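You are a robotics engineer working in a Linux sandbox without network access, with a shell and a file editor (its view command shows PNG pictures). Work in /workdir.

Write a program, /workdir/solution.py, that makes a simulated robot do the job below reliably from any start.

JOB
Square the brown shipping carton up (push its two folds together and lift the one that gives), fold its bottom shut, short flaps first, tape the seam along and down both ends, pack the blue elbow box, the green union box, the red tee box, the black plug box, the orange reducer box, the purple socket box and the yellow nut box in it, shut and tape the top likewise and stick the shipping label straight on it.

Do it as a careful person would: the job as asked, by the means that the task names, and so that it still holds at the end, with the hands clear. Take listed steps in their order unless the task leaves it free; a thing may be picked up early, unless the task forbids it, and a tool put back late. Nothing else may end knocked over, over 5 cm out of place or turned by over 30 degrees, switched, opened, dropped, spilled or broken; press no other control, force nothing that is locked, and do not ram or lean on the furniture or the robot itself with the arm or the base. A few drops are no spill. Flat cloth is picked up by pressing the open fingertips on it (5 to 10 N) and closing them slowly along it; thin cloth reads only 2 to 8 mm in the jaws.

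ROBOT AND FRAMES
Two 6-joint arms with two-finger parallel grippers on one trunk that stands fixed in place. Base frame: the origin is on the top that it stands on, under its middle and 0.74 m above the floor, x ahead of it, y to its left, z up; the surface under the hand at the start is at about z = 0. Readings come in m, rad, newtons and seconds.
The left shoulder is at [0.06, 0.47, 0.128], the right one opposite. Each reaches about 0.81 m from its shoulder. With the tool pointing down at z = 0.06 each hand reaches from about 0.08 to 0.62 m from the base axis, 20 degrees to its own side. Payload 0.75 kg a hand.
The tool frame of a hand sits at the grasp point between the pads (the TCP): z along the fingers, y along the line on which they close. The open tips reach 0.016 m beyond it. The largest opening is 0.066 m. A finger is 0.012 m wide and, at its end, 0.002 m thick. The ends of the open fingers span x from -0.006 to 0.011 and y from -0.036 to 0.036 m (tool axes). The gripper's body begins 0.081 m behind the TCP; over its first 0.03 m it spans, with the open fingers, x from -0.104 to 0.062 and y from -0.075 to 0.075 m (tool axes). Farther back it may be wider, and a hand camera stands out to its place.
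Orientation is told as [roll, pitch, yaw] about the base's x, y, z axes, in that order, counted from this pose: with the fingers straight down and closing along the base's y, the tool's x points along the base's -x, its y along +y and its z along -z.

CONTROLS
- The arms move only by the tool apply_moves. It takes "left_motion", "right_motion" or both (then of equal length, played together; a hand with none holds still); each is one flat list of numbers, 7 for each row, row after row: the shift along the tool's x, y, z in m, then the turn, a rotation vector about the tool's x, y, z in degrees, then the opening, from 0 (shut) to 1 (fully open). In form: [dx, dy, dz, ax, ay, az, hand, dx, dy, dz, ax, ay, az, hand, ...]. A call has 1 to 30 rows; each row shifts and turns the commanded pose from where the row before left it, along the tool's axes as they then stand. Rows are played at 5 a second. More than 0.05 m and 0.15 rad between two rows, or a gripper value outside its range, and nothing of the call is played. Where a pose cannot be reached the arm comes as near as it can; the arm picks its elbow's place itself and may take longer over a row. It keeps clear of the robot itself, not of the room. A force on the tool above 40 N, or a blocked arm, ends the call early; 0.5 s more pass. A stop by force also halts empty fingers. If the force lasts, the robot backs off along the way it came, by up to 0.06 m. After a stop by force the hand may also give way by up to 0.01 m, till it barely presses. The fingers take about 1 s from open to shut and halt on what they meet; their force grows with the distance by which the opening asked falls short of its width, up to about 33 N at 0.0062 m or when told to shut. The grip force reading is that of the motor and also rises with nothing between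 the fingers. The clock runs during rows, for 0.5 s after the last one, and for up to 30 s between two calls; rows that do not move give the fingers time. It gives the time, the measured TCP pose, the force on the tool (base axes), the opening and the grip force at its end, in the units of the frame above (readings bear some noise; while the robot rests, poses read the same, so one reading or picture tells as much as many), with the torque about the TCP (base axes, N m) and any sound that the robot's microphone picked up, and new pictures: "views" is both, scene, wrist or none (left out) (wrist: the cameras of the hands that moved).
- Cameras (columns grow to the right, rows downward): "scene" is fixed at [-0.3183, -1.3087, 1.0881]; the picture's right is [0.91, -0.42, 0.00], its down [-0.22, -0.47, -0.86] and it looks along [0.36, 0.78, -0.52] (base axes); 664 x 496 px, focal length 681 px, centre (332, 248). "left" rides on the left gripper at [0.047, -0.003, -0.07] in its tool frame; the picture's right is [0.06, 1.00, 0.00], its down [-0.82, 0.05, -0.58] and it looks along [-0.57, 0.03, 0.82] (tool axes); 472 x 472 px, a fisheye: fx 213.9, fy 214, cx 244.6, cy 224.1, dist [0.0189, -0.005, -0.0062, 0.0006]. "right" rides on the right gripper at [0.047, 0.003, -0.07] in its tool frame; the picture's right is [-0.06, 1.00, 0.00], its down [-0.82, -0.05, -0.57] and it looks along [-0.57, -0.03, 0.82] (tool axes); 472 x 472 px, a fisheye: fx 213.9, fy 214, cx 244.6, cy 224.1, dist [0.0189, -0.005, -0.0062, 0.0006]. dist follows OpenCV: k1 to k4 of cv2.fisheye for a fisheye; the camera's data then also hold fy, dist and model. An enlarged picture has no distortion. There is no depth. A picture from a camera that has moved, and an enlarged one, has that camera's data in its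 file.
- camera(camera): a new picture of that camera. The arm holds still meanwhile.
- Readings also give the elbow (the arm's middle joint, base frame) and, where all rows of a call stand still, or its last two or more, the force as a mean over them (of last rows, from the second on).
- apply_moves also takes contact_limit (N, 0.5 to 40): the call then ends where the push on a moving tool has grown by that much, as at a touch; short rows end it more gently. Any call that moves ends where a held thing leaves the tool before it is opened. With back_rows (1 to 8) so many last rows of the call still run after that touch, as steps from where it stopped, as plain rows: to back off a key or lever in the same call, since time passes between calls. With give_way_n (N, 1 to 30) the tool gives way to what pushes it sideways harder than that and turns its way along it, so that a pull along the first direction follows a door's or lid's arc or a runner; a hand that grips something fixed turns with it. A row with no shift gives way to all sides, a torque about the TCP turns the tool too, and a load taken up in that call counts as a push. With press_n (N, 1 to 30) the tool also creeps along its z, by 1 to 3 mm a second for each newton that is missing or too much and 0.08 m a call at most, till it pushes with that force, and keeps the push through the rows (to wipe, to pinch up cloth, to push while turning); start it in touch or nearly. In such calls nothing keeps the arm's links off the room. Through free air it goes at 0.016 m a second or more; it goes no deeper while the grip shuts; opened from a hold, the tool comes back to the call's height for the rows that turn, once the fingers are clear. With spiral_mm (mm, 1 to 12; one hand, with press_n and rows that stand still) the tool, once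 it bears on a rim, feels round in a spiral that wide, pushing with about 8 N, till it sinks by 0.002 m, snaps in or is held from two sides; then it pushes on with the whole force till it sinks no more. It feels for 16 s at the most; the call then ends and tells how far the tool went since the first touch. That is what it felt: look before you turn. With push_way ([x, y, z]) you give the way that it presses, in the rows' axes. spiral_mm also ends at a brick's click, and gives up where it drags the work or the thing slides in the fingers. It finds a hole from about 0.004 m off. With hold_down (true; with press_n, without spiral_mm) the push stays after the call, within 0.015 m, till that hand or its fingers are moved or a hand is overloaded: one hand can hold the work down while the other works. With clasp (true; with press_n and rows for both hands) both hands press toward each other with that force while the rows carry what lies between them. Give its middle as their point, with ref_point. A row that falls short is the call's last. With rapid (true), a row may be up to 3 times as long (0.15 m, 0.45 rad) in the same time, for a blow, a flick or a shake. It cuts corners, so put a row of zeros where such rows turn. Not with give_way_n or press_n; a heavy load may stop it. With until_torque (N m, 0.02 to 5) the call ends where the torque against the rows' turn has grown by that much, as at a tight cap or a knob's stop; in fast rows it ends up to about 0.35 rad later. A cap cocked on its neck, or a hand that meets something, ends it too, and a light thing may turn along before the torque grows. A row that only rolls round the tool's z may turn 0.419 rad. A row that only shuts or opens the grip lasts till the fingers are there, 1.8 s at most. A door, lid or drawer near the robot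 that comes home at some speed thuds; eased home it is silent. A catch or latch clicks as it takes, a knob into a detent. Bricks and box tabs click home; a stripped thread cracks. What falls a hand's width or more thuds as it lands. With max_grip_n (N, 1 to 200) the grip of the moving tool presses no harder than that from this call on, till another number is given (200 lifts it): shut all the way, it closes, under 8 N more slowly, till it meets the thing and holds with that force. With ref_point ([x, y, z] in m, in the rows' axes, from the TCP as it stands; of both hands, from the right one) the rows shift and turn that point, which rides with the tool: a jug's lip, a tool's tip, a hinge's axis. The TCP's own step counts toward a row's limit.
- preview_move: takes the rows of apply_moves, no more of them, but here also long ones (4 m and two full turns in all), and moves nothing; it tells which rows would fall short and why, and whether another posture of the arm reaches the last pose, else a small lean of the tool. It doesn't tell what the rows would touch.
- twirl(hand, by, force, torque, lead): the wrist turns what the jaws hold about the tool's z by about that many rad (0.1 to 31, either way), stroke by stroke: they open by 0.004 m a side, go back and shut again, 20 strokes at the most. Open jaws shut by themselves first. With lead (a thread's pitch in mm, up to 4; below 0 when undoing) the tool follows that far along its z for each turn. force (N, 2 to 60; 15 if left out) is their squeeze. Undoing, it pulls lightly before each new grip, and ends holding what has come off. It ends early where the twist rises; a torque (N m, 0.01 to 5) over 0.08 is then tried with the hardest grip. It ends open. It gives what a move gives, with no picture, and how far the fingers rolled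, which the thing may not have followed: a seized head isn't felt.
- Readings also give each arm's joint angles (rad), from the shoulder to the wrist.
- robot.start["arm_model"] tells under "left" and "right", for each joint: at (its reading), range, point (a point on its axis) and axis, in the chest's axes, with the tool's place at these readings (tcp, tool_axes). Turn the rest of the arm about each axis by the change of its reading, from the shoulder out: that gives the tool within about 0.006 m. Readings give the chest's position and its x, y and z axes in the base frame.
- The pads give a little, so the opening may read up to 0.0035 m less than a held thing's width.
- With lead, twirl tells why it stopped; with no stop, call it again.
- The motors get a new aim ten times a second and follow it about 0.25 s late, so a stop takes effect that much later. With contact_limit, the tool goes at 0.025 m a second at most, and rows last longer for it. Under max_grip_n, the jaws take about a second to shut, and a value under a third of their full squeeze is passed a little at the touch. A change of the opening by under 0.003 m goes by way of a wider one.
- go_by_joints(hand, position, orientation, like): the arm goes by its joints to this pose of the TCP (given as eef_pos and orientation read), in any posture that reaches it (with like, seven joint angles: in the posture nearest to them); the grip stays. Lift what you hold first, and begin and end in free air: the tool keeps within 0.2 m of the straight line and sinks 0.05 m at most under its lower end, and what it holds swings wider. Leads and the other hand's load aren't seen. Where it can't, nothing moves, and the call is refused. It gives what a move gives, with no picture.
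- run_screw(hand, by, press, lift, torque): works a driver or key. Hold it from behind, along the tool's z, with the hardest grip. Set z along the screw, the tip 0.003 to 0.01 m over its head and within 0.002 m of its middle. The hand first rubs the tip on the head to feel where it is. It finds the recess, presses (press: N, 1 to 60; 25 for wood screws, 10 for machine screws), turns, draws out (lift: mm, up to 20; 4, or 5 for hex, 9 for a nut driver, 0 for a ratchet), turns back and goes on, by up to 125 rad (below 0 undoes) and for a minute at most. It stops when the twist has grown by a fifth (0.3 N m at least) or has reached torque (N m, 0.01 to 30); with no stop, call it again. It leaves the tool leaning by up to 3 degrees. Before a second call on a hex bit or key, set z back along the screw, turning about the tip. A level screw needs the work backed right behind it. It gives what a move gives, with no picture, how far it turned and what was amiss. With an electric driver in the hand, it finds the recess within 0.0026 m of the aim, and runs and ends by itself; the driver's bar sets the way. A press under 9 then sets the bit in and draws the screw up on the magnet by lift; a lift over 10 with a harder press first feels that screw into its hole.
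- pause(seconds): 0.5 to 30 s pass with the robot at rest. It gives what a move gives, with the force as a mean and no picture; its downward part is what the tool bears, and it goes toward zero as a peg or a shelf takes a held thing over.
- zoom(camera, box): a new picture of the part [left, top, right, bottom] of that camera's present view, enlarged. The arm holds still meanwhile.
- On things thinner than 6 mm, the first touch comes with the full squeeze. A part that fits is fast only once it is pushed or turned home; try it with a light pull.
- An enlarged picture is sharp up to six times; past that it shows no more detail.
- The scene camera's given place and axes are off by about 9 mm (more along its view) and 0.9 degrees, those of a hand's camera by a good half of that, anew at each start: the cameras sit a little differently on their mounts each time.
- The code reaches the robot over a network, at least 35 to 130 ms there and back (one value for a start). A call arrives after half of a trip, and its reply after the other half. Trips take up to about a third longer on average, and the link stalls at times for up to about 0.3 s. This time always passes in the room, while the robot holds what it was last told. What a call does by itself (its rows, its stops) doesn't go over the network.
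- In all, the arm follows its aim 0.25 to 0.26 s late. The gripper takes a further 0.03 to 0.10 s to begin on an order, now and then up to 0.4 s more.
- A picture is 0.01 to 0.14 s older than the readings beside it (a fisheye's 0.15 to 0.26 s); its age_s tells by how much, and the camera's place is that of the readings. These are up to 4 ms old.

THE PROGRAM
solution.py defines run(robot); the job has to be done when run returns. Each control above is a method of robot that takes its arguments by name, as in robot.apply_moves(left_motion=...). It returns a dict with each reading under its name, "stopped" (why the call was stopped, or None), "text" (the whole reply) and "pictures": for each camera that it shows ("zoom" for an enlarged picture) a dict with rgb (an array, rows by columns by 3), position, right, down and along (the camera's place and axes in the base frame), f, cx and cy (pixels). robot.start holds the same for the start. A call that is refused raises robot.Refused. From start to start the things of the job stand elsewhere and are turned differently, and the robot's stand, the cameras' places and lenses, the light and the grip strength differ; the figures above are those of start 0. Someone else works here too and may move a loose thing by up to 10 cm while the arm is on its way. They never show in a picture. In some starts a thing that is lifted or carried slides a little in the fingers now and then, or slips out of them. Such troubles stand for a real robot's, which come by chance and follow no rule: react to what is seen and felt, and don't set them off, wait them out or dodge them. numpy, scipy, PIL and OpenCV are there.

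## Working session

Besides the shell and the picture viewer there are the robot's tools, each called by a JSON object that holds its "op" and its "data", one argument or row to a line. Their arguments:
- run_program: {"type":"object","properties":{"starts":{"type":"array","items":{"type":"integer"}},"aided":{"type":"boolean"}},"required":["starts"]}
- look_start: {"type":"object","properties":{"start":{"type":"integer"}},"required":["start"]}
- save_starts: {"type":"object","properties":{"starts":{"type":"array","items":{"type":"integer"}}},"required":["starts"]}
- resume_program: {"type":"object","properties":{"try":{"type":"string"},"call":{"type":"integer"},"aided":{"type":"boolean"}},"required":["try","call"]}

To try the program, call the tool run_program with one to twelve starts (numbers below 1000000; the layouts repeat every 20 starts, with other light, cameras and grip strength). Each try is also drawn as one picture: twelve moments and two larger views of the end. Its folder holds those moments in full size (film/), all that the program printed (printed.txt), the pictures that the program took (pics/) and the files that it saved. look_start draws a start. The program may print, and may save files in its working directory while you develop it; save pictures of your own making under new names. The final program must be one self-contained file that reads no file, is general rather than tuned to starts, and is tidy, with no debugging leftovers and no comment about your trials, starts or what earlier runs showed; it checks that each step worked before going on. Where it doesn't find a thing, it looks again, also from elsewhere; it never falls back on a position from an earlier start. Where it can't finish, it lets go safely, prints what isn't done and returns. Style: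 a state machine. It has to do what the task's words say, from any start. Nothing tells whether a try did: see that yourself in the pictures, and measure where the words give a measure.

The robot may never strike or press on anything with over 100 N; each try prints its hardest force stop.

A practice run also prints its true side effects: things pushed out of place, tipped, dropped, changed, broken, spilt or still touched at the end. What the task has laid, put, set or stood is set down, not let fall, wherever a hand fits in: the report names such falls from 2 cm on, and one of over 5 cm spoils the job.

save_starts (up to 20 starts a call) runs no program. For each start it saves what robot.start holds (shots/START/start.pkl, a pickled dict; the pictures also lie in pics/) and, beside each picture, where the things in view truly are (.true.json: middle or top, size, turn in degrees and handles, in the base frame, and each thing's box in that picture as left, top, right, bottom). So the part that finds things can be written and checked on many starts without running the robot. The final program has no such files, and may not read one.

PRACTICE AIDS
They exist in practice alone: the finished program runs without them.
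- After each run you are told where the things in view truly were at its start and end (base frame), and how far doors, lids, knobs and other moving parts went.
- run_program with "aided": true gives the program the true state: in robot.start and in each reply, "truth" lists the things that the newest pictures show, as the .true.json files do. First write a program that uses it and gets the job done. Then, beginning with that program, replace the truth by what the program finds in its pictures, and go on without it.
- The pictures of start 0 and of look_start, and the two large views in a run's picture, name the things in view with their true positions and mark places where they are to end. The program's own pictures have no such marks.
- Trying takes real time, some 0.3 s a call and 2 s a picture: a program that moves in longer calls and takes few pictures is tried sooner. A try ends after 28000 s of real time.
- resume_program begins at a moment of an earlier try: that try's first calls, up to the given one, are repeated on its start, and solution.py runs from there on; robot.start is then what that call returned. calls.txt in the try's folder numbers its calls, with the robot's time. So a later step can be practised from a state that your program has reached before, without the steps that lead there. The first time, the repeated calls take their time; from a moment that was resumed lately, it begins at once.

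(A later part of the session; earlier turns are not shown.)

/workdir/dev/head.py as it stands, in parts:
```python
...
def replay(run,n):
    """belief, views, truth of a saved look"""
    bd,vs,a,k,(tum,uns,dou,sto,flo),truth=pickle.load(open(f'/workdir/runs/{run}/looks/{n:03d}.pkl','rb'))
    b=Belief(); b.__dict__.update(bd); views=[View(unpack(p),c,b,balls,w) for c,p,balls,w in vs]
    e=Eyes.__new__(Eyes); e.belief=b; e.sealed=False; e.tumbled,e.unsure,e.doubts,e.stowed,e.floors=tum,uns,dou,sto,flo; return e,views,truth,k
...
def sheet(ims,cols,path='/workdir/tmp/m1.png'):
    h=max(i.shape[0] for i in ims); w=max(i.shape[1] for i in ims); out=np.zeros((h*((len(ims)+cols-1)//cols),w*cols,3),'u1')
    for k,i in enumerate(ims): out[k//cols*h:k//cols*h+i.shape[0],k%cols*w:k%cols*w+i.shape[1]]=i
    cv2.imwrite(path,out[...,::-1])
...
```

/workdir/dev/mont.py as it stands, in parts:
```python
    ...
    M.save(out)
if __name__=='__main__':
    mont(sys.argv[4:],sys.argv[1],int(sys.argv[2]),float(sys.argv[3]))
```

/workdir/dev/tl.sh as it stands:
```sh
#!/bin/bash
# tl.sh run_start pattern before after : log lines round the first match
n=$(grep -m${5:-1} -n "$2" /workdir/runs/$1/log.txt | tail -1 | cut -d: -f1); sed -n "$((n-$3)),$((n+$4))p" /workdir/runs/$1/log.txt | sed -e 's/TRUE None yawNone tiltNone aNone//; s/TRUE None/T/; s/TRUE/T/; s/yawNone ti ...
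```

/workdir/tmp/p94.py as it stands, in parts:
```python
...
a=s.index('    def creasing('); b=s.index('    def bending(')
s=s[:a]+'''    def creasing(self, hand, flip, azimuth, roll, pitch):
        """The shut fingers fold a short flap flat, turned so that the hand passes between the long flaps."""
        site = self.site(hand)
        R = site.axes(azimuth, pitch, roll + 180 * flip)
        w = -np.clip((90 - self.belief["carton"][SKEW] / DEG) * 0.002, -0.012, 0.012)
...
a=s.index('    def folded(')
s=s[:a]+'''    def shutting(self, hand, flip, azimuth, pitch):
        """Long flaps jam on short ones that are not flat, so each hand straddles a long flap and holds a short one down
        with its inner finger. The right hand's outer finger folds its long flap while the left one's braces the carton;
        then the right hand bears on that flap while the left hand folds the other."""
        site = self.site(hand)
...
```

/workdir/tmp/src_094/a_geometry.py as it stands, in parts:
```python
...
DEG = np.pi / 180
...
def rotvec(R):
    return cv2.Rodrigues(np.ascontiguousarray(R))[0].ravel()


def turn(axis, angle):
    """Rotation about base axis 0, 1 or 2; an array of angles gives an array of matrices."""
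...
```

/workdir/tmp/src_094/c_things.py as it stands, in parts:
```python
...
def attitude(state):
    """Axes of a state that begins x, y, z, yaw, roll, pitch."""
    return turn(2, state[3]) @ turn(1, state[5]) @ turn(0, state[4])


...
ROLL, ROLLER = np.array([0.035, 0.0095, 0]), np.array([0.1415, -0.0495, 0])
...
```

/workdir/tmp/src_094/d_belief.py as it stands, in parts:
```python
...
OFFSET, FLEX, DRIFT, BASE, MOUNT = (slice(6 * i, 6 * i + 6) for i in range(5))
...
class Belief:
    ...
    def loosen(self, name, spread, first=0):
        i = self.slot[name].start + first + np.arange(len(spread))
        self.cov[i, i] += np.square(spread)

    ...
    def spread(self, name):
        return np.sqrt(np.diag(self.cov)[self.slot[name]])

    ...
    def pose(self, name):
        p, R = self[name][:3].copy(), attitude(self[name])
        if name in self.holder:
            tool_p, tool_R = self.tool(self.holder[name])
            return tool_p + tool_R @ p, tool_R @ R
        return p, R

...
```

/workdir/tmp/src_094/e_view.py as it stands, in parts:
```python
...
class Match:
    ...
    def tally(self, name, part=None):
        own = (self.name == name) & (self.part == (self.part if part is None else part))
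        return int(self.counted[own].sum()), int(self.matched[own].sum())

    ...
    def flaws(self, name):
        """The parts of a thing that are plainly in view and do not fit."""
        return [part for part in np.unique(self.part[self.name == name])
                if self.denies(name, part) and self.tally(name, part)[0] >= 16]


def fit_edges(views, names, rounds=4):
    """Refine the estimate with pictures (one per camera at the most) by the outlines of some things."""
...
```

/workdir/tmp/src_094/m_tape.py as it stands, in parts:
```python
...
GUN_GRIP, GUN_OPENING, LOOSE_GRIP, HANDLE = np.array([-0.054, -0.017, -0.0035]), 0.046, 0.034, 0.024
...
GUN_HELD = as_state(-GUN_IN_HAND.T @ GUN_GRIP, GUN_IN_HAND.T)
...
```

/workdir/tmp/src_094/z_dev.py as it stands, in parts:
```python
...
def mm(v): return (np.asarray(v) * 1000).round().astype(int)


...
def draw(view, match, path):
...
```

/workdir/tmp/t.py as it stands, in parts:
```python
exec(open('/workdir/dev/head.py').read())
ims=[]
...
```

```bash
cd /workdir; cat > tmp/gl.py <<'E'
exec(open('/workdir/dev/head.py').read())
def cases(run):
    L=open(f'/workdir/runs/{run}/log.txt').read().split('\n'); out=[]
    for i,l in enumerate(L):
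        m=re.match(r'#(\d+) .* (hold|climb) roller\[([^\]]*)\] rot\[([^\]]*)\]',l)
        if m: out.append((int(m[1])+(-1 if m[2]=='hold' else 2),m[2],np.array(m[3].split(),int),np.array(m[4].split(),int)))
    return out
def rel(b):
    p,G=b.pose('gun'); c=b['carton']; R=turn(2,c[3]); return mm((p+G@ROLLER-c[:3])@R-0.0527*Z)
def inhand(b):
    s=b['gun']; d=rotvec(attitude(s)@attitude(GUN_HELD).T)/DEG; grip=-attitude(s).T@s[:3]; return 'piv%s grip%s'%(d.round(1),mm(grip-GUN_GRIP))
if __name__=='__main__':
  for st in sys.argv[1:]:
    run='094_start'+st
    for n,stage,p,r in cases(run)[:4]:
        if not os.path.exists(f'/workdir/runs/{run}/looks/{n:03d}.pkl'): continue
        txt=f'{st} #{n} {stage:5s} true{p} roll{r[0]}'
        for var in ('now','right','play'):
            e,views,truth,k=replay(run,n); b=e.belief; e.sealed=stage=='climb'
            if var=='right': views=views[:1]
            if var=='play': b.loosen('right',np.array([0,0,0,1.5,1.5,1.5])*DEG,first=DRIFT.start)
            m=fit_edges(views,['gun','carton'])
            txt+=f' | {var} {m.tally("gun")[::-1]} err{rel(b)-p} {inhand(b)}'
        print(txt.replace('np.int64','').replace('  ',' '))
E
python3 tmp/gl.py 72 70 61 76 77 65
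```

```text
72 #283 hold true[168 25 69] roll5 | now (112, 173) err[-1 -6 0] piv[-0.1 -4.2 -0.1] grip[-10  1 -3] | right (42, 72) err[-1 -4 -4] piv[ 0.8 -4.7 -0.6] grip[-11  1 -3] | play (115, 174) err[-1 -6 0] piv[-0. -4.2 -0.2] grip[-10  1 -3]
72 #290 climb true[107 18 26] roll2 | now (48, 133) err[ 7 -3 3] piv[-0.2 -6. -0.1] grip[-13  1 -4] | right (35, 83) err[ 6 13 5] piv[ 0.1 -12.7 -0.2] grip[-9 1 -9] | play (55, 138) err[-1 -2 4] piv[-0.2 -6.2 -0.2] grip[-12  1 -3]
72 #350 hold true[165 16 68] roll2 | now (102, 166) err[ 3 -4 1] piv[ 0. -1.4 -0.1] grip[-10  1 -1] | right (44, 76) err[4 0 0] piv[ 1. -2.1 -0.7] grip[-10  1 -1] | play (107, 170) err[ 2 -4 1] piv[ 0.2 -1.6 -0.3] grip[-9 0 -1]
72 #357 climb true[108 14 29] roll1 | now (57, 133) err[ 4 -2 1] piv[ 0.1 -2.6 -0.2] grip[-12  1 -1] | right (31, 75) err[ 6 -2 -1] piv[ 0.3 -2.7 -0.3] grip[-13  1 -2] | play (60, 139) err[-3 -1 2] piv[ 0.1 -2.8 -0.2] grip[-12  1 -1]
70 #248 hold true[163 12 59] roll2 | now (126, 170) err[ 1 -1 3] piv[ 0.4 -2.1 -0.1] grip[-4 0 3] | right (22, 43) err[ 6 -2 -3] piv[ 0.3 -2. -0.4] grip[-8 0 2] | play (121, 167) err[ 1 -2 3] piv[ 0.3 -2. -0.3] grip[-4 0 3]
70 #255 climb true[118  9 21] roll2 | now (68, 95) err[1 4 0] piv[ 0.5 -5.8 -0.4] grip[-6 0 1] | right (37, 50) err[-3 -6 -1] piv[ 0.7 -2.6 -0.3] grip[-7 0 4] | play (73, 94) err[2 1 1] piv[ 0.5 -4. -0.3] grip[-7 0 2]
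70 #511 hold true[168  6 67] roll2 | now (124, 172) err[ 2 -1 0] piv[ 0.1 -0.8 -0.2] grip[-1 0 1] | right (24, 45) err[ 1 -5 -6] piv[ 0.4 0.5 -0.2] grip[-7 0 1] | play (128, 172) err[ 2 -1 1] piv[ 0.1 -0.1 -0.1] grip[-2 0 1]
70 #518 climb true[114 22 21] roll6 | now (69, 97) err[ 1 0 -3] piv[ 0.1 -7.5 -0.4] grip[-6 0 -2] | right (40, 50) err[-1 -7 -3] piv[ 0.2 -4.3 -0.4] grip[-7 0 2] | play (73, 98) err[ 2 1 -4] piv[ 0.2 -8.3 -0.3] grip[-5 0 -1]
61 #254 hold true[168 30 66] roll6 | now (104, 154) err[ 0 -5 3] piv[-0. -6.1 -0.3] grip[-3 0 2] | right (38, 58) err[ 1 -8 -3] piv[ 0.1 -6. -0.4] grip[-5 0 1] | play (104, 152) err[ 0 -6 3] piv[ 0.2 -5.6 -0.3] grip[-3 0 2]
61 #261 climb true[113 13 21] roll2 | now (78, 99) err[ 1 -8 -2] piv[ 0.2 -8.3 -0.6] grip[-6 0 2] | right (49, 61) err[ 0 -12 -1] piv[-0. -6.3 -0.5] grip[-7 0 3] | play (79, 101) err[ 1 -7 -1] piv[ 0.2 -8.5 -0.7] grip[-6 0 1]
61 #551 hold true[166  6 63] roll1 | now (97, 136) err[ 1 -4 2] piv[ 0.8 -0.7 -0.2] grip[-4 0 2] | right (24, 42) err[3 0 2] piv[ 0.3 -1.7 -0.3] grip[-2 0 2] | play (92, 132) err[ 1 -5 2] piv[ 1.1 0.5 -0.5] grip[-7 0 2]
61 #558 climb true[111 18 21] roll5 | now (79, 92) err[ 3 -5 -2] piv[ 0.6 -4.7 -0.1] grip[-8 0 2] | right (44, 58) err[ 2 -4 0] piv[ 0.9 -4.6 -0.1] grip[-7 0 3] | play (74, 89) err[ 4 -6 -2] piv[ 0.6 -4.7 -0.1] grip[-8 0 2]
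76 #346 hold true[171 30 66] roll6 | now (109, 157) err[ 0 -6 0] piv[-0.8 -6.1 0. ] grip[-4 0 0] | right (35, 56) err[-2 -5 -4] piv[ 0.2 -6.4 -0.3] grip[-5 1 0] | play (111, 159) err[ 0 -5 0] piv[-0.6 -6.1 0.1] grip[-4 0 0]
76 #353 climb true[114 15 18] roll3 | now (67, 99) err[-1 1 1] piv[-0.5 -9.9 -0.3] grip[-6 1 -1] | right (42, 55) err[ 0 -8 1] piv[-0.8 -7.8 -0. ] grip[-7 1 0] | play (68, 97) err[-2 1 2] piv[-0.6 -9.6 -0.3] grip[-7 1 -1]
76 #647 hold true[169  1 64] roll-2 | now (88, 148) err[ 2 -2 3] piv[0.2 0.8 0. ] grip[1 0 3] | right (29, 48) err[ 4 -1 -1] piv[ 0.6 0.3 -0.6] grip[-4 1 2] | play (88, 149) err[ 2 -2 3] piv[ 0.2 0.6 -0.2] grip[1 1 3]
76 #654 climb true[118 11 22] roll2 | now (72, 106) err[2 2 0] piv[ 0.6 -1.7 -0.2] grip[-4 0 3] | right (26, 51) err[ 1 -6 -4] piv[ 0.5 -0.2 -0.1] grip[-7 0 3] | play (62, 102) err[1 0 2] piv[ 0.6 -0.4 -0.1] grip[-6 0 3]
77 #263 hold true[170 23 68] roll4 | now (95, 129) err[ 2 -4 2] piv[ 0.1 -4.4 -0.1] grip[4 0 3] | right (28, 40) err[2 1 5] piv[ 0.2 -5.4 -0.3] grip[6 0 3] | play (93, 125) err[ 2 -4 2] piv[-0.2 -4.8 -0.1] grip[5 0 3]
77 #270 climb true[116  9 21] roll2 | now (79, 105) err[ 2 0 -1] piv[ 0.1 -6.9 -0.4] grip[1 0 3] | right (41, 51) err[ 0 -3 1] piv[ 0.3 -5.7 -0.3] grip[2 0 4] | play (83, 98) err[ 2 -1 -2] piv[ 0.2 -6.8 -0.3] grip[2 0 3]
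77 #572 hold true[167 11 65] roll1 | now (100, 137) err[ 4 -1 1] piv[ 0.8 -1.1 -0.5] grip[-1 0 4] | right (26, 37) err[ 3 -5 3] piv[ 0.1 -0.1 0. ] grip[-1 0 4] | play (98, 137) err[ 4 -1 1] piv[ 0.7 -1.2 -0.4] grip[-1 0 4]
77 #579 climb true[114 19 24] roll4 | now (82, 111) err[ 2 -6 1] piv[ 0.8 -4.1 -0.6] grip[-3 0 5] | right (48, 52) err[ 0 -2 2] piv[ 1. -4.6 -0.6] grip[-2 0 5] | play (88, 115) err[ 3 -5 0] piv[ 0.9 -4.5 -0.6] grip[-2 0 5]
65 #272 hold true[170 15 64] roll4 | now (89, 161) err[ 1 -7 1] piv[-2. -2.1 0.9] grip[-7 0 -2] | right (27, 59) err[-1 6 0] piv[ 0.1 -5.5 -0.1] grip[-4 0 -1] | play (102, 168) err[ 2 -7 -1] piv[-1.7 -2.  1. ] grip[-7 -1 -1]
65 #279 climb true[115 12 24] roll3 | now (71, 108) err[ 0 0 -2] piv[-1.9 -4.5 0.5] grip[-10  0 -4] | right (27, 53) err[-2 -7 -1] piv[-2. -2.9 0.8] grip[-11  0 -3] | play (70, 108) err[ 0 1 -2] piv[-1.7 -4.7 0.6] grip[-10  0 -4]
65 #562 hold true[169 22 60] roll3 | now (102, 168) err[ 1 -4 2] piv[ 0.2 -3.5 -0.3] grip[-4 1 3] | right (40, 72) err[-2 -2 1] piv[ 0.4 -4.3 -0.3] grip[-4 2 2] | play (103, 164) err[ 1 -4 3] piv[ 0.2 -3. -0.1] grip[-4 1 3]
65 #569 climb true[110 23 23] roll5 | now (95, 118) err[ 3 -5 -1] piv[ 0.3 -8.4 -0.5] grip[-5 2 0] | right (57, 77) err[ 1 -4 0] piv[ 0.4 -8.5 -0.4] grip[-5 2 0] | play (97, 120) err[ 4 -4 -1] piv[ 0.3 -8.7 -0.4] grip[-5 2 0]
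```

```bash
cd /workdir; cat > tmp/gl2.py <<'E'
exec(open('/workdir/tmp/gl.py').read().split("if __name__")[0])
ims=[]
for run,n in (('094_start72',290),('094_start72',357),('094_start65',279)):
  p=[c for c in cases(run) if c[0]==n][0][2]
  for var in ('now','free','cam'):
    e,views,truth,k=replay(run,n); b=e.belief; e.sealed=True
    if var=='now': print('mount',(b['right'][MOUNT][:3]/DEG).round(1),mm(b['right'][MOUNT][3:]),'sd',(b.spread('right')[MOUNT][3:]*1000).round(1),'gun sd',b.spread('gun').round(4),'off',(b['right'][OFFSET]/DEG).round(1), inhand(b))
    if var=='free': b.loosen('gun',[0.006,0.003,0.006,2*DEG,2*DEG,3*DEG])
    if var=='cam': b.loosen('right',[0.3*DEG]*3+[0.002]*3,first=MOUNT.start); b.loosen('gun',[0.004,0,0.004])
    m=fit_edges(views,['gun','carton'])
    print(run,n,var,m.tally('gun')[::-1],m.flaws('gun'),'err',rel(b)-p,inhand(b),mm(b['right'][MOUNT][3:]))
    draw(views[0],m,'/workdir/tmp/a_%s_%d.jpg'%(var,n)); ims.append(cv2.imread('/workdir/tmp/a_%s_%d.jpg'%(var,n))[...,::-1])
  draw(views[1],m,'/workdir/tmp/a.jpg'); ims.append(cv2.imread('/workdir/tmp/a.jpg')[:,100:572,::-1])
sheet(ims,4)
E
python3 tmp/gl2.py; grep -n "class Match" -A48 src/e_view.py; grep -n "GUN\|ROLL" src/c_things.py
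```

```text
mount [-0.1  0.2  0.5] [ 12   0 -12] sd [0.1 0.3 0.3] gun sd [0.004 0.    0.006 0.004 0.006 0.105] off [-0.1 -0.5 -0.2 -0.6  1.8  1.3] piv[-0.  -4.2 -0.2] grip[-10   1  -3]
094_start72 290 now (48, 133) [np.int64(1), np.int64(2)] err [ 7 -3  3] piv[-0.2 -6.  -0.1] grip[-13   1  -4] [ 12   1 -12]
094_start72 290 free (59, 141) [np.int64(0), np.int64(2)] err [-1 -2  5] piv[ 0.3 -6.5  2.3] grip[-11   0  -4] [ 12   0 -12]
094_start72 290 cam (49, 132) [np.int64(0), np.int64(1), np.int64(2)] err [ 6 -3  3] piv[-0.1 -6.  -0.1] grip[-12   1  -3] [ 10   0 -10]
mount [-0.2  0.2  0.4] [ 12   0 -13] sd [0.1 0.2 0.3] gun sd [0.004 0.    0.006 0.004 0.006 0.105] off [-0.1 -0.5  0.5 -0.6  1.8  1.4] piv[ 0.  -1.4 -0.2] grip[-10   1  -1]
094_start72 357 now (57, 133) [np.int64(1)] err [ 4 -2  1] piv[ 0.1 -2.6 -0.2] grip[-12   1  -1] [ 12   0 -13]
094_start72 357 free (67, 143) [np.int64(1)] err [-1 -1  2] piv[ 1.2 -2.6  0.6] grip[-12   2  -2] [ 12   0 -12]
094_start72 357 cam (52, 126) [np.int64(0), np.int64(1)] err [ 3 -2  1] piv[ 0.1 -2.6 -0.1] grip[-12   1  -1] [ 11  -1 -10]
mount [ 0.3 -0.2  0.7] [ 7  3 -6] sd [0.2 0.2 0.3] gun sd [0.004 0.    0.006 0.004 0.007 0.105] off [-0.2 -0.3  1.  -0.  -1.2  2.2] piv[-2.1 -2.1  1. ] grip[-8  0 -2]
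094_start65 279 now (71, 108) [] err [ 0  0 -2] piv[-1.9 -4.5  0.5] grip[-10   0  -4] [ 7  3 -6]
094_start65 279 free (69, 110) [] err [ 0  3 -2] piv[-0.8 -5.  -0.5] grip[-11   1  -5] [ 7  3 -6]
094_start65 279 cam (71, 109) [] err [ 0  1 -2] piv[-2.  -4.5  0.6] grip[-11   0  -4] [ 8  4 -6]
246:class Match:
247-    """Which outline points of a fit could be seen, and which of them met an edge in the picture."""
248-
249-    def __init__(self, name=(), part=(), counted=(), matched=()):
250-        self.name, self.part = np.array(name, str), np.array(part, int)
251-        self.counted, self.matched = np.array(counted, bool), np.array(matched, bool)
252-
253-    def tally(self, name, part=None):
254-        own = (self.name == name) & (self.part == (self.part if part is None else part))
255-        return int(self.counted[own].sum()), int(self.matched[own].sum())
256-
257-    def confirms(self, name, part=None, least=10):
258-        seen, matched = self.tally(name, part)
259-        return matched >= least and matched >= (0.4 if name == "label" else 0.6) * seen
260-
261-    def denies(self, name, part=None):
262-        seen, matched = self.tally(name, part)
263-        return seen >= 14 and matched < (0.3 if name == "label" else 0.45) * seen
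264-
265-    def doubts(self, name):
266-        seen, matched = self.tally(name)
267-        return seen >= 30 and matched < 0.75 * seen
268-
269-    def flaws(self, name):
270-        """The parts of a thing that are plainly in view and do not fit."""
271-        return [part for part in np.unique(self.part[self.name == name])
272-                if self.denies(name, part) and self.tally(name, part)[0] >= 16]
273-
274-
275-def fit_edges(views, names, rounds=4):
276-    """Refine the estimate with pictures (one per camera at the most) by the outlines of some things."""
277-    belief = views[0].belief
278-    start = belief.mean.copy()
279-    for freedom in np.geomspace(1, 0.05, rounds):
280-        for view in views:
281-            view.place()
282-        outlines = [o for o in (Outline(view, names) for view in views) if len(o.point)]
283-        if not outlines:
284-            belief.mean = start
285-            return Match()
286-        name, part, share, alike = (np.concatenate([getattr(o, k) for o in outlines])
287-                                    for k in ("name", "part", "share", "alike"))
288-        grain = np.concatenate([np.hypot(0.45, 0.0008 * o.view.focal[0] / o.dist) for o in outlines])
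289-        J = np.vstack([o.jacobian() for o in outlines])
290-        used = np.flatnonzero(J.any(axis=0))
291-        J, prior = J[:, used], belief.cov[np.ix_(used, used)]
292-        doubt = np.minimum(freedom * np.sqrt(((J @ prior) * J).sum(axis=1)), 22)
293-        window = int(np.clip(2.5 * doubt.max(), 6, 50))
294-        offsets, strength, hidden = (np.concatenate(column) for column in zip(*(o.search(window) for o in outlines)))
135:ROLL, ROLLER = np.array([0.035, 0.0095, 0]), np.array([0.1415, -0.0495, 0])
136:ROLLER_RADIUS, GUN_WIDTH = 0.012, 0.058
165:                      (cylinder(0.053, 0.048, "tape"), ROLL),
166:                      (cylinder(0.037, 0.054, "red"), ROLL),
167:                      (cylinder(ROLLER_RADIUS + 0.001, 0.049, "tape", 12), ROLLER),
168:                      (cylinder(ROLLER_RADIUS - 0.001, 0.052, "black", 12), ROLLER))
175:                                 *([*(ROLL + 0.024 * heading(azimuth)), 0.038] for azimuth in range(0, 360, 72)),
176:                                 [0.1, -0.025, 0, 0.028], *([*ROLLER[:2], z, 0.013] for z in (-0.016, 0.016))])
```

View /workdir/tmp/m1.png

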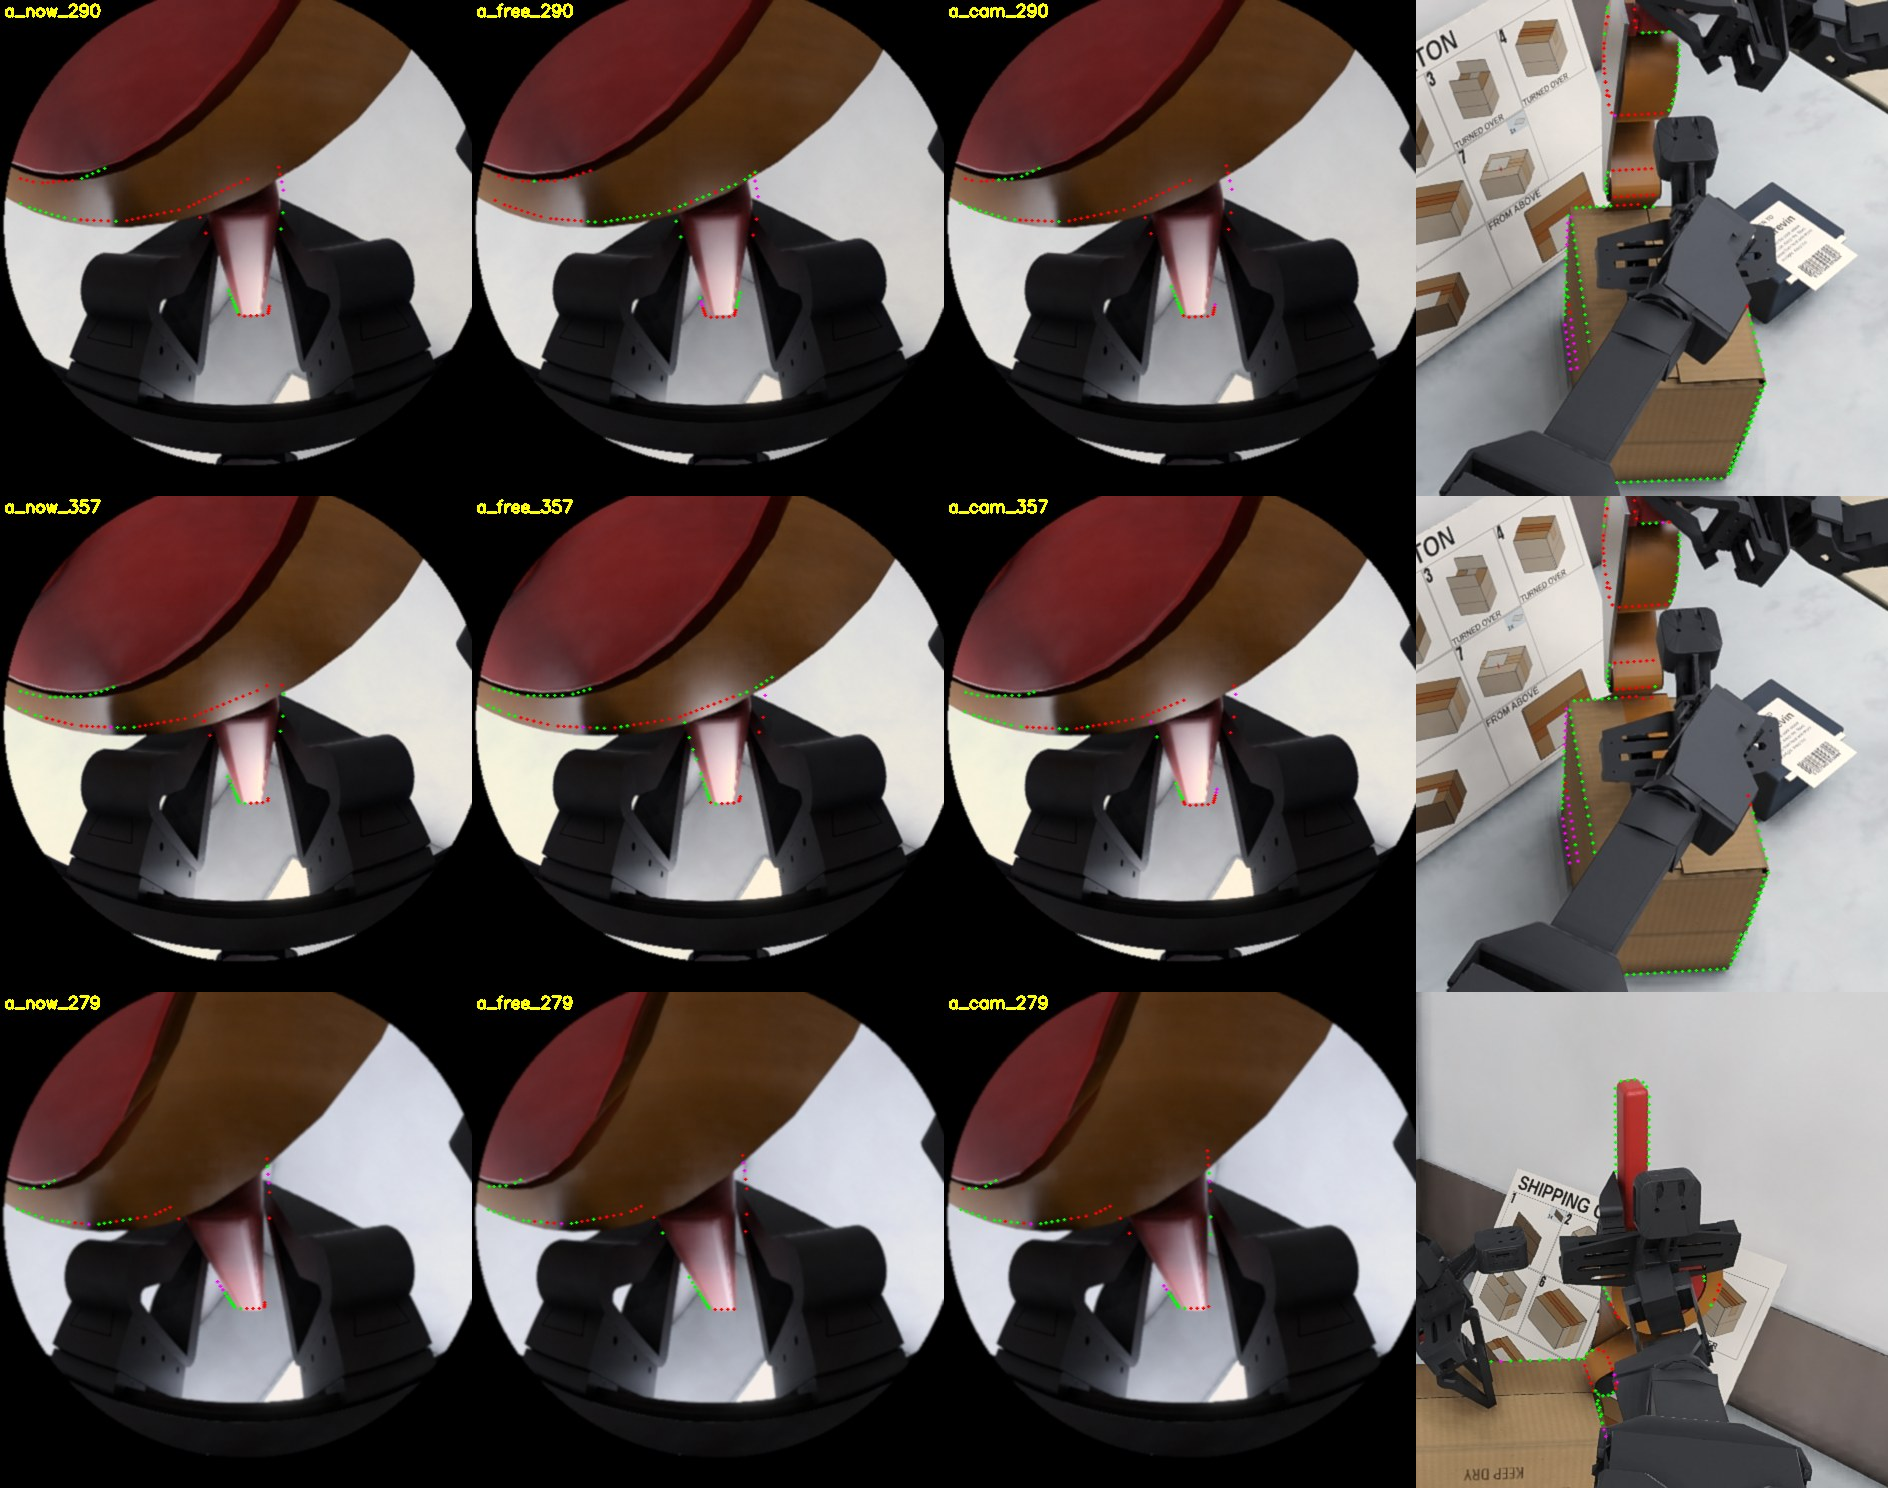

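```bash
cd /workdir; dev/tl.sh 094_start66 "TROUBLE" 9 16 1 | cut -c1-200; echo; dev/tl.sh 094_start67 "TROUBLE" 12 3 1 | cut -c1-200;  dev/tl.sh 094_start67 "TROUBLE" 3 30 2 | cut -c1-200; echo; dev/tl.sh 094_start73 "TROUBLE" 3 3 2 | cut -c1-200
```

```text
#274 t534 leave roller[-76 12 93] rot[1 5 1] l[1 1 0] w0 r[2 -2 -6] w23 T [322 -34 127] yaw-39.0 a88
#274 t534 ===== return_gun cpu 29 pics 95 real 999
#276 t534 look rs 4.7s car 87/106 UNSURE ['gun']
#276 t534 carton [326 -35 126] [-39 0 0] sk88 up[90 89 91 89] | T [322 -34 127] yaw-39.0 a88
#276 t534 go r -0.11 [-13, 0, 90, 0] q[0.6 0.4 1.8 -0.4 2.1 -2.1]
#282 t556 look rs 0.2s car 32/38 gun 112/152[,6,-2,1] 
#284 t556 look rs 0.1s car 33/38 gun 108/153[,5,-2,1] 
#285 t559 apply_moves STOP stopped in row 7 (right hand):  at 63 N (
#285 t559 TROUBLE follow < run < put_gun_back < do_return_gun:3314 :: a move was stopped: stopped in row 7 (right hand):  at 63 N (
#285 t559 ===== recover cpu 35 pics 101 real 1048
#286 t560 down r[-1 1 -2] w22 T [322 -34 127] yaw-39.0 a88
#286 t560 ===== return_gun cpu 35 pics 101 real 1050
#288 t560 look rs 0.1s car 33/38 gun 102/146[,6,-2,1] 
#288 t560 go r -0.26 [-8, 0, -90, 1] q[-0.3 0.1 2.2 -2.3 -1.7 -0.7]
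#293 t574 look rs 0.1s car 34/38 gun 144/218[,6,-4,0] 
#295 t574 look rs 0.1s car 33/38 gun 150/220[,5,-4,0] 
#296 t581 down r[1 1 3] w22 T [322 -34 127] yaw-39.0 a88
#297 t582 open r[0 1 2] w46 T [322 -34 127] yaw-39.0 a88
#298 t584 leave r[-2 -2 0] w46 T [322 -34 127] yaw-39.0 a88
#300 t584 look rs 0.2s car 42/48 
#300 t584 carton [324 -36 126] [-39 0 0] sk88 up[88 89 91 89] | T [322 -34 127] yaw-39.0 a88
#300 t584 ===== check_tape cpu 36 pics 109 real 1097
#300 t584 go l 0.95 q[-1.5 -0.1 1.6 0.4 1.3 -0.8] r 0.72 q[0.4 0.6 0.6 0.6 2. -1.4]
#307 t596 look lrs 0.2s car 211/243 
#307 t596 carton [325 -35 126] [-39 0 0] sk88 up[88 89 91 89] | T [322 -34 127] yaw-39.0 a88

#222 t414 go r 0.44 [-18, -60, -30] q[0. 0.2 1.8 0.1 1.6 -2.9]
#226 t420 look rs 0.1s car 205/213 
#226 t420 carton [325 -58 126] [-32 0 0] sk88 up[53 88 52 79] | T [322 -57 127] yaw-32.0 a88
#227 t424 down r[-1 2 3] w46 T [322 -57 127] yaw-32.0 a88
#230 t428 settle r[-2 1 2] w34 T [322 -57 127] yaw-32.0 a88
#233 t438 lift r[-2 -1 -3] w22 T [322 -57 127] yaw-32.0 a88
#233 t438 grasp 26.6
#233 t438 ===== tape cpu 22 pics 83 real 834
#233 t438 go l 0.88 [0, -12, -50, 45] q[-1.2 0.6 0.6 0.2 1.5 -0.4] r 0.90 [14] q[0.4 0.1 1.7 -0.8 -0.9 0.8]
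#240 t458 look rls 0.2s car 270/298 gun 90/136[,3,-1,2] bla 8/14 
#240 t458 carton [325 -58 126] [-32 0 0] sk88 up[53 88 52 79] | T [322 -57 127] yaw-32.0 a88
#241 t461 hold roller[166 7 65] rot[0 1 2] l[-2 0 22] w41 T [322 -57 126] yaw-31.0 a87
#241 t461 TROUBLE run < tape < do_tape:3307 :: the left hand jammed at 'hold'
#241 t461 ===== recover cpu 22 pics 86 real 877
#242 t463 hold l[-2 -1 4] w41 T [313 -50 127] yaw-33.0 a88
#242 t463 ===== return_gun cpu 22 pics 86 real 880
#280 t538 look rls 0.2s car 149/185 gun 82/126[,3,-2,1] 
#280 t538 carton [315 -52 126] [-33 0 0] sk88 up[91 89 88 89] | T [313 -50 127] yaw-33.0 a88
#281 t541 hold roller[171 -6 62] rot[-1 0 3] l[-3 -1 21] w41 T [317 -42 126] yaw-34.0 a88
#281 t541 TROUBLE run < tape < do_tape:3307 :: the left hand jammed at 'hold'
#281 t541 ===== recover cpu 25 pics 101 real 1008
#282 t543 hold l[-3 -1 4] w41 T [306 -39 127] yaw-33.0 a88
#282 t543 ===== return_gun cpu 25 pics 101 real 1010
#284 t543 look rs 0.1s car 79/89 gun 57/91[,2,-2,-2] 
#284 t543 carton [309 -38 126] [-35 0 0] sk90 up[90 89 90 89] | T [306 -39 127] yaw-33.0 a88
#284 t543 go r 0.00 [-13, 0, 90, 0] q[0.5 0.4 1.7 -0.4 2.1 -2.2]
#289 t559 found gun [50 -17 -23] [0. 180. 23.]
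#289 t559 look rs 0.9s car 121/134 gun 34/59[,3,-2,1] 
#289 t559 carton [308 -39 126] [-34 0 0] sk90 up[89 89 89 89] | T [306 -39 127] yaw-33.0 a88
#291 t559 look rs 0.1s car 115/131 gun 38/61[,3,-2,1] 
#291 t559 carton [308 -39 126] [-34 0 0] sk89 up[89 89 89 89] | T [306 -39 127] yaw-33.0 a88
#292 t566 down r[0 0 3] w22 T [306 -39 127] yaw-33.0 a88
#293 t567 open r[-2 1 3] w46 T [306 -39 127] yaw-33.0 a88
#294 t569 leave r[-1 -1 0] w46 T [306 -39 127] yaw-33.0 a88
#296 t569 look rs 0.1s car 129/149 
#296 t569 carton [308 -39 126] [-34 0 0] sk89 up[89 89 89 89] | T [306 -39 127] yaw-33.0 a88
#296 t569 ===== fold cpu 27 pics 109 real 1063
#296 t569 ===== take_gun cpu 27 pics 109 real 1063
#296 t569 go r 0.95 q[0.2 -0.9 2.4 -0. 1.1 0. ]
#300 t576 look rs 0.1s car 138/160 
#300 t576 carton [308 -39 126] [-34 0 0] sk89 up[89 89 89 89] | T [306 -39 127] yaw-33.0 a88
#300 t576 go r 0.98 [-18, -80, 0] q[-0. 0.1 1.9 0.2 1.5 -2.7]
#304 t583 look rs 0.1s car 132/150 
#304 t583 carton [308 -39 126] [-34 0 0] sk89 up[88 89 88 89] | T [306 -39 127] yaw-33.0 a88
#305 t587 down r[0 2 4] w45 T [306 -39 127] yaw-33.0 a88
#308 t591 settle r[-3 1 2] w34 T [306 -39 127] yaw-33.0 a88
#311 t602 lift r[-2 1 -1] w22 T [306 -39 127] yaw-33.0 a88
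#311 t602 grasp 25.9
#311 t602 ===== tape cpu 27 pics 113 real 1111
#311 t602 go l 1.00 [0, 0, -50, 45] q[-1.2 0.5 0.9 0.3 1.3 -0.7] r 0.65 [14] q[0.5 0. 1.7 -0.7 -0.8 0.7]

#301 t512 look rls 0.2s car 249/283 gun 90/124[-3,0,3] 
#301 t512 carton [333 -54 126] [-35 0 0] sk88 up[52 87 52 84] | T [336 -54 127] yaw-35.0 a88
#302 t515 hold roller[169 6 65] rot[0 1 3] l[1 -2 23] w41 T [336 -54 126] yaw-35.0 a88
#302 t515 TROUBLE run < tape < do_tape:3307 :: the left hand jammed at 'hold'
#302 t515 ===== recover cpu 27 pics 112 real 983
#303 t517 hold l[-1 -3 2] w41 T [327 -48 127] yaw-35.0 a88
#303 t517 ===== return_gun cpu 27 pics 112 real 986
```

```bash
cd /workdir; dev/tl.sh 094_start73 "TROUBLE" 16 14 1 | cut -c1-190; echo; dev/tl.sh 094_start77 "TROUBLE" 10 8 1 | cut -c1-190; echo; dev/tl.sh 094_start76 "TROUBLE" 12 40 1 | cut -c1-190
```

```text
#128 t198 carton [325 55 6] [-83 90 0] sk2 up[0 0 0 0] | T [329 55 6] yaw-83.0 tilt0 a2 
#128 t198 flat place [0.325 0.055 -82.75 ] [0.33 0.06 -80. ]
#128 t198 go l 0.98 [15, 0, [0.33, 0.06, -80.0]] q[-0.8 0.1 1.9 -0.2 0.9 0.7] r 0.98 [15, 90, [0.33, 0.06, -80.0]] q[0.9 0.4 1.4 0.2 1.1 0.7]
#133 t203 look lrs 0.2s car 213/228 
#133 t203 carton [325 55 6] [-83 90 0] sk2 up[0 0 0 0] | T [329 55 6] yaw-83.0 tilt0 a2 
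#134 t206 down l[0 -1 4] w30 r[1 -1 7] w30 T [329 54 7] yaw-83.0 tilt1 a2 
#135 t206 l[1 0 3] w30 r[2 0 6] w30 T [330 56 6] yaw-83.0 tilt0 a2 
#136 t207 l[1 0 3] w30 r[2 0 5] w30 T [330 56 6] yaw-83.0 tilt0 a2 
#137 t208 l[1 0 3] w30 r[2 0 4] w30 T [330 56 6] yaw-83.0 tilt0 a2 
#138 t210 l[1 -1 3] w30 r[0 0 2] w30 T [329 56 6] yaw-83.0 tilt0 a2 
#139 t211 leave l[1 0 0] w30 r[0 1 0] w30 T [329 56 6] yaw-83.0 tilt0 a2 
#139 t211 go l 0.98 q[-1. -0.3 2.1 -0. 0.8 0. ] r 0.98 q[1.1 0. 1.8 -0. 0.8 0. ]
#144 t215 look lrs 0.2s car 263/274 
#144 t215 carton [325 57 6] [-83 90 0] sk2 up[0 0 0 0] | T [329 56 6] yaw-83.0 tilt0 a2 
#144 t215 flat place [0.325 0.057 -82.647] [0.33 0.06 -80. ]
#144 t215 ===== square cpu 15 pics 56 real 437
#144 t215 TROUBLE choose < prepare < square < do_square:3281 :: the right arm has no way to do this
#144 t215 ===== recover cpu 15 pics 56 real 437
#144 t215 ===== make_room cpu 15 pics 56 real 437
#144 t215 go l 1.00 q[-1. -0.3 2.1 -0. 0.8 0. ] r 1.00 q[1.1 0. 1.8 -0. 0.8 0. ]
#148 t217 look lrs 0.2s car 270/278 
#148 t217 carton [324 56 6] [-83 90 0] sk2 up[0 0 0 0] | T [329 56 6] yaw-83.0 tilt0 a2 
#148 t217 place ('fold', 'tape') [0.33 -0.04 -50. ] [0.95, 0.97] 0.7s
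#148 t217 flat place [0.324 0.056 -82.704] [0.33 0.06 -80. ]
#148 t217 go l 0.98 [15, 0, [0.33, 0.06, -80.0]] q[-0.8 0.1 1.9 -0.2 0.9 0.7] r 0.98 [15, 90, [0.33, 0.06, -80.0]] q[0.9 0.4 1.4 0.2 1.1 0.7]
#153 t222 look lrs 0.2s car 201/221 
#153 t222 carton [325 57 6] [-83 90 0] sk2 up[0 0 0 0] | T [329 56 6] yaw-83.0 tilt0 a2 
#154 t225 down l[0 -1 5] w30 r[1 -1 8] w30 T [329 56 7] yaw-83.0 tilt1 a2 
#155 t226 l[0 -1 3] w30 r[3 1 8] w30 T [330 56 6] yaw-83.0 tilt0 a2 
#156 t227 l[1 -1 4] w30 r[3 1 5] w30 T [330 56 6] yaw-83.0 tilt0 a2 
#157 t228 l[1 -1 2] w30 r[1 1 1] w30 T [330 58 6] yaw-83.0 tilt0 a2 

#108 t185 carton [277 75 6] [-98 90 0] sk2 up[0 0 0 0] | T [278 75 6] a2 
#109 t188 down l[0 0 6] w30 r[2 -1 5] w30 T [278 75 6] a2 
#110 t189 l[0 1 4] w30 r[2 -1 4] w30 T [278 75 6] a2 
#111 t191 l[1 -2 4] w30 r[0 1 4] w30 T [279 76 6] a2 
#112 t192 leave l[1 -1 -2] w30 r[4 -2 -1] w30 T [279 76 6] a2 
#112 t192 go l 0.88 q[-1.1 -0.2 1.9 -0. 1.2 0. ] r 0.99 q[1.2 -0. 1.8 -0. 0.8 0. ]
#117 t196 look lrs 0.2s car 277/283 
#117 t196 carton [279 75 6] [-97 90 0] sk2 up[0 0 0 0] | T [279 76 6] yaw-97.0 tilt0 a2 
#117 t196 flat place [0.279 0.075 -96.859] [0.27 0.08 -100. ]
#117 t196 ===== square cpu 14 pics 47 real 381
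#117 t196 TROUBLE choose < prepare < square < do_square:3281 :: the right arm has no way to do this
#117 t196 ===== recover cpu 14 pics 47 real 381
#117 t196 ===== make_room cpu 14 pics 47 real 381
#117 t196 go l 0.99 q[-1.1 -0.5 2.3 -0. 0.8 0. ] r 1.00 q[1.2 -0. 1.8 -0. 0.8 0. ]
#121 t198 found orange [294 436 18] [146. 0. -0.]
#121 t198 look lrs 0.7s car 277/284 gun 12/18 
#121 t198 carton [279 76 6] [-97 90 0] sk2 up[0 0 0 0] | T [279 76 6] yaw-97.0 tilt0 a2 
#121 t198 place ('fold', 'tape') [0.33 -0.02 -46. ] [0.78, 0.97] 1.2s
#121 t198 flat place [0.279 0.076 -96.899] [0.27 0.08 -100. ]

#131 t239 r[-1 -2 -3] w0 T [332 221 6] yaw-109.0 tilt0 a2 
#132 t240 r[-3 -7 -9] w0 T [333 224 6] yaw-109.0 tilt0 a2 
#133 t242 r[-3 -8 -9] w0 T [334 227 26] yaw-109.0 tilt6 a2 
#135 t242 look rs 0.9s car 180/183 bla 5/12 
#135 t242 carton [334 219 33] [-110 90 -6] sk1 up[0 0 0 0] | T [334 227 26] yaw-109.0 tilt6 a2 
#136 t246 r[-2 1 1] w0 T [334 225 6] yaw-109.0 tilt0 a2 
#137 t248 r[-1 0 -2] w0 T [334 225 6] yaw-109.0 tilt0 a2 
#138 t249 r[-2 -4 -6] w0 T [334 226 6] yaw-109.0 tilt0 a2 
#139 t252 r[-2 -4 -6] w0 T [336 229 27] yaw-109.0 tilt1 a16 
#141 t252 look rs 0.8s car 162/175 bla 5/12 
#141 t252 carton [337 224 29] [-109 90 0] sk17 up[0 0 0 0] | T [336 229 26] yaw-109.0 tilt0 a17 
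#142 t255 apply_moves STOP stopped in row 5 (right hand):  at 40 N (
#142 t255 TROUBLE follow < run < square < do_square:3281 :: a move was stopped: stopped in row 5 (right hand):  at 40 N (
#142 t255 ===== recover cpu 29 pics 52 real 492
#143 t256 raise l[1 0 5] w0 T [340 244 8] yaw-110.0 tilt0 a3 
#143 t256 ===== square cpu 29 pics 52 real 494
#143 t256 go l 0.97 q[-0.5 -0.8 2.1 -0. 1.3 0. ] r 0.88 q[1.2 0.5 1.1 -0. 0.8 0. ]
#150 t265 look lrs 1.1s car 241/260 
#150 t265 carton [343 242 8] [-110 90 0] sk4 up[0 0 0 0] | T a3 
#150 t265 TROUBLE choose < prepare < square < do_square:3281 :: the right arm has no way to do this
#150 t265 ===== recover cpu 31 pics 55 real 511
#150 t265 ===== make_room cpu 31 pics 55 real 511
#150 t265 go l 0.99 q[-0.6 -0.8 2.4 -0. 1. 0. ] r 0.99 q[1.2 0.7 0.8 -0. 1.2 0. ]
#154 t268 look lrs 0.6s car 289/308 
#154 t268 carton [342 241 8] [-110 90 0] sk4 up[0 0 1 0] | T a3 
#154 t268 place ('fold', 'tape') [0.33 0.06 -54. ] [0.8, -1.0] 15.8s
#154 t268 flat place [0.342 0.241 -109.736] [0.33 0.22 -110. ]
#154 t268 go l 0.96 [15, 180, [0.33, 0.22, -110.0]] q[-0.2 0.1 2. -0.3 1.1 -1.3] r 0.89 [25, 180, [0.33, 0.22, -110.0]] q[1.2 0.9 0.6 0. 1.2 -0. ]
#159 t291 look lrs 0.2s car 217/223 
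#159 t291 carton [343 241 8] [-110 90 0] sk4 up[0 0 0 0] | T [340 244 8] a3 
#160 t293 down l[1 2 3] w30 r[1 1 7] w30 T [341 245 6] a2 
#161 t294 l[1 2 3] w30 r[2 0 5] w30 T [341 245 6] a2 
#162 t295 l[1 2 3] w30 r[3 0 5] w30 T [341 245 6] a2 
#163 t297 l[0 -3 4] w30 r[0 0 2] w30 T [326 220 6] a2 
#164 t298 leave l[1 2 0] w30 r[3 0 2] w30 T [326 220 7] a2 
#164 t298 go l 0.96 q[-0.7 -0.8 2.4 -0. 1. 0. ] r 1.00 q[1.2 0.5 1. -0. 1.1 0. ]
#169 t304 look lrs 0.5s car 294/318 
#169 t304 carton [328 218 7] [-110 90 1] sk3 up[0 0 1 0] | T a2 
#169 t304 flat place [0.328 0.218 -110.465] [0.328 0.218 -110.465]
#169 t304 ===== square cpu 49 pics 64 real 587
#169 t304 go l 0.94 [False] q[0.1 0.2 1.9 -0.5 1.4 0.7] r 0.95 [False] q[1.2 0.3 1.8 0. 0.5 1.5]
#174 t310 look lrs 0.2s car 272/299 gun 6/10 
#174 t310 carton [328 217 7] [-110 90 1] sk3 up[0 0 1 0] | T [326 220 6] yaw-110.0 tilt0 a2 
#175 t313 down l[-1 0 3] w0 r[2 0 3] w0 T [326 220 6] yaw-110.0 tilt0 a2 
#176 t314 r[2 -2 0] w0 T [326 220 6] yaw-110.0 tilt0 a2 
#177 t315 r[2 -3 -2] w0 T [326 220 6] yaw-110.0 tilt0 a2 
#178 t316 r[3 -2 -1] w0 T [326 220 6] yaw-110.0 tilt0 a2 
#179 t317 r[2 -2 -1] w0 T [327 224 8] yaw-110.0 tilt0 a3 
#180 t318 r[1 -4 -4] w0 T [328 226 8] yaw-110.0 tilt0 a3 
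#181 t318 r[-1 -5 -6] w0 T [328 227 6] yaw-111.0 tilt0 a2 
#182 t321 r[0 -3 -4] w0 T [328 226 8] yaw-111.0 tilt0 a4 
#183 t322 r[-1 -7 -9] w0 T [329 230 8] yaw-110.0 tilt0 a4 
#184 t325 r[-1 -2 -1] w0 T [330 236 32] yaw-111.0 tilt0 a22 
```

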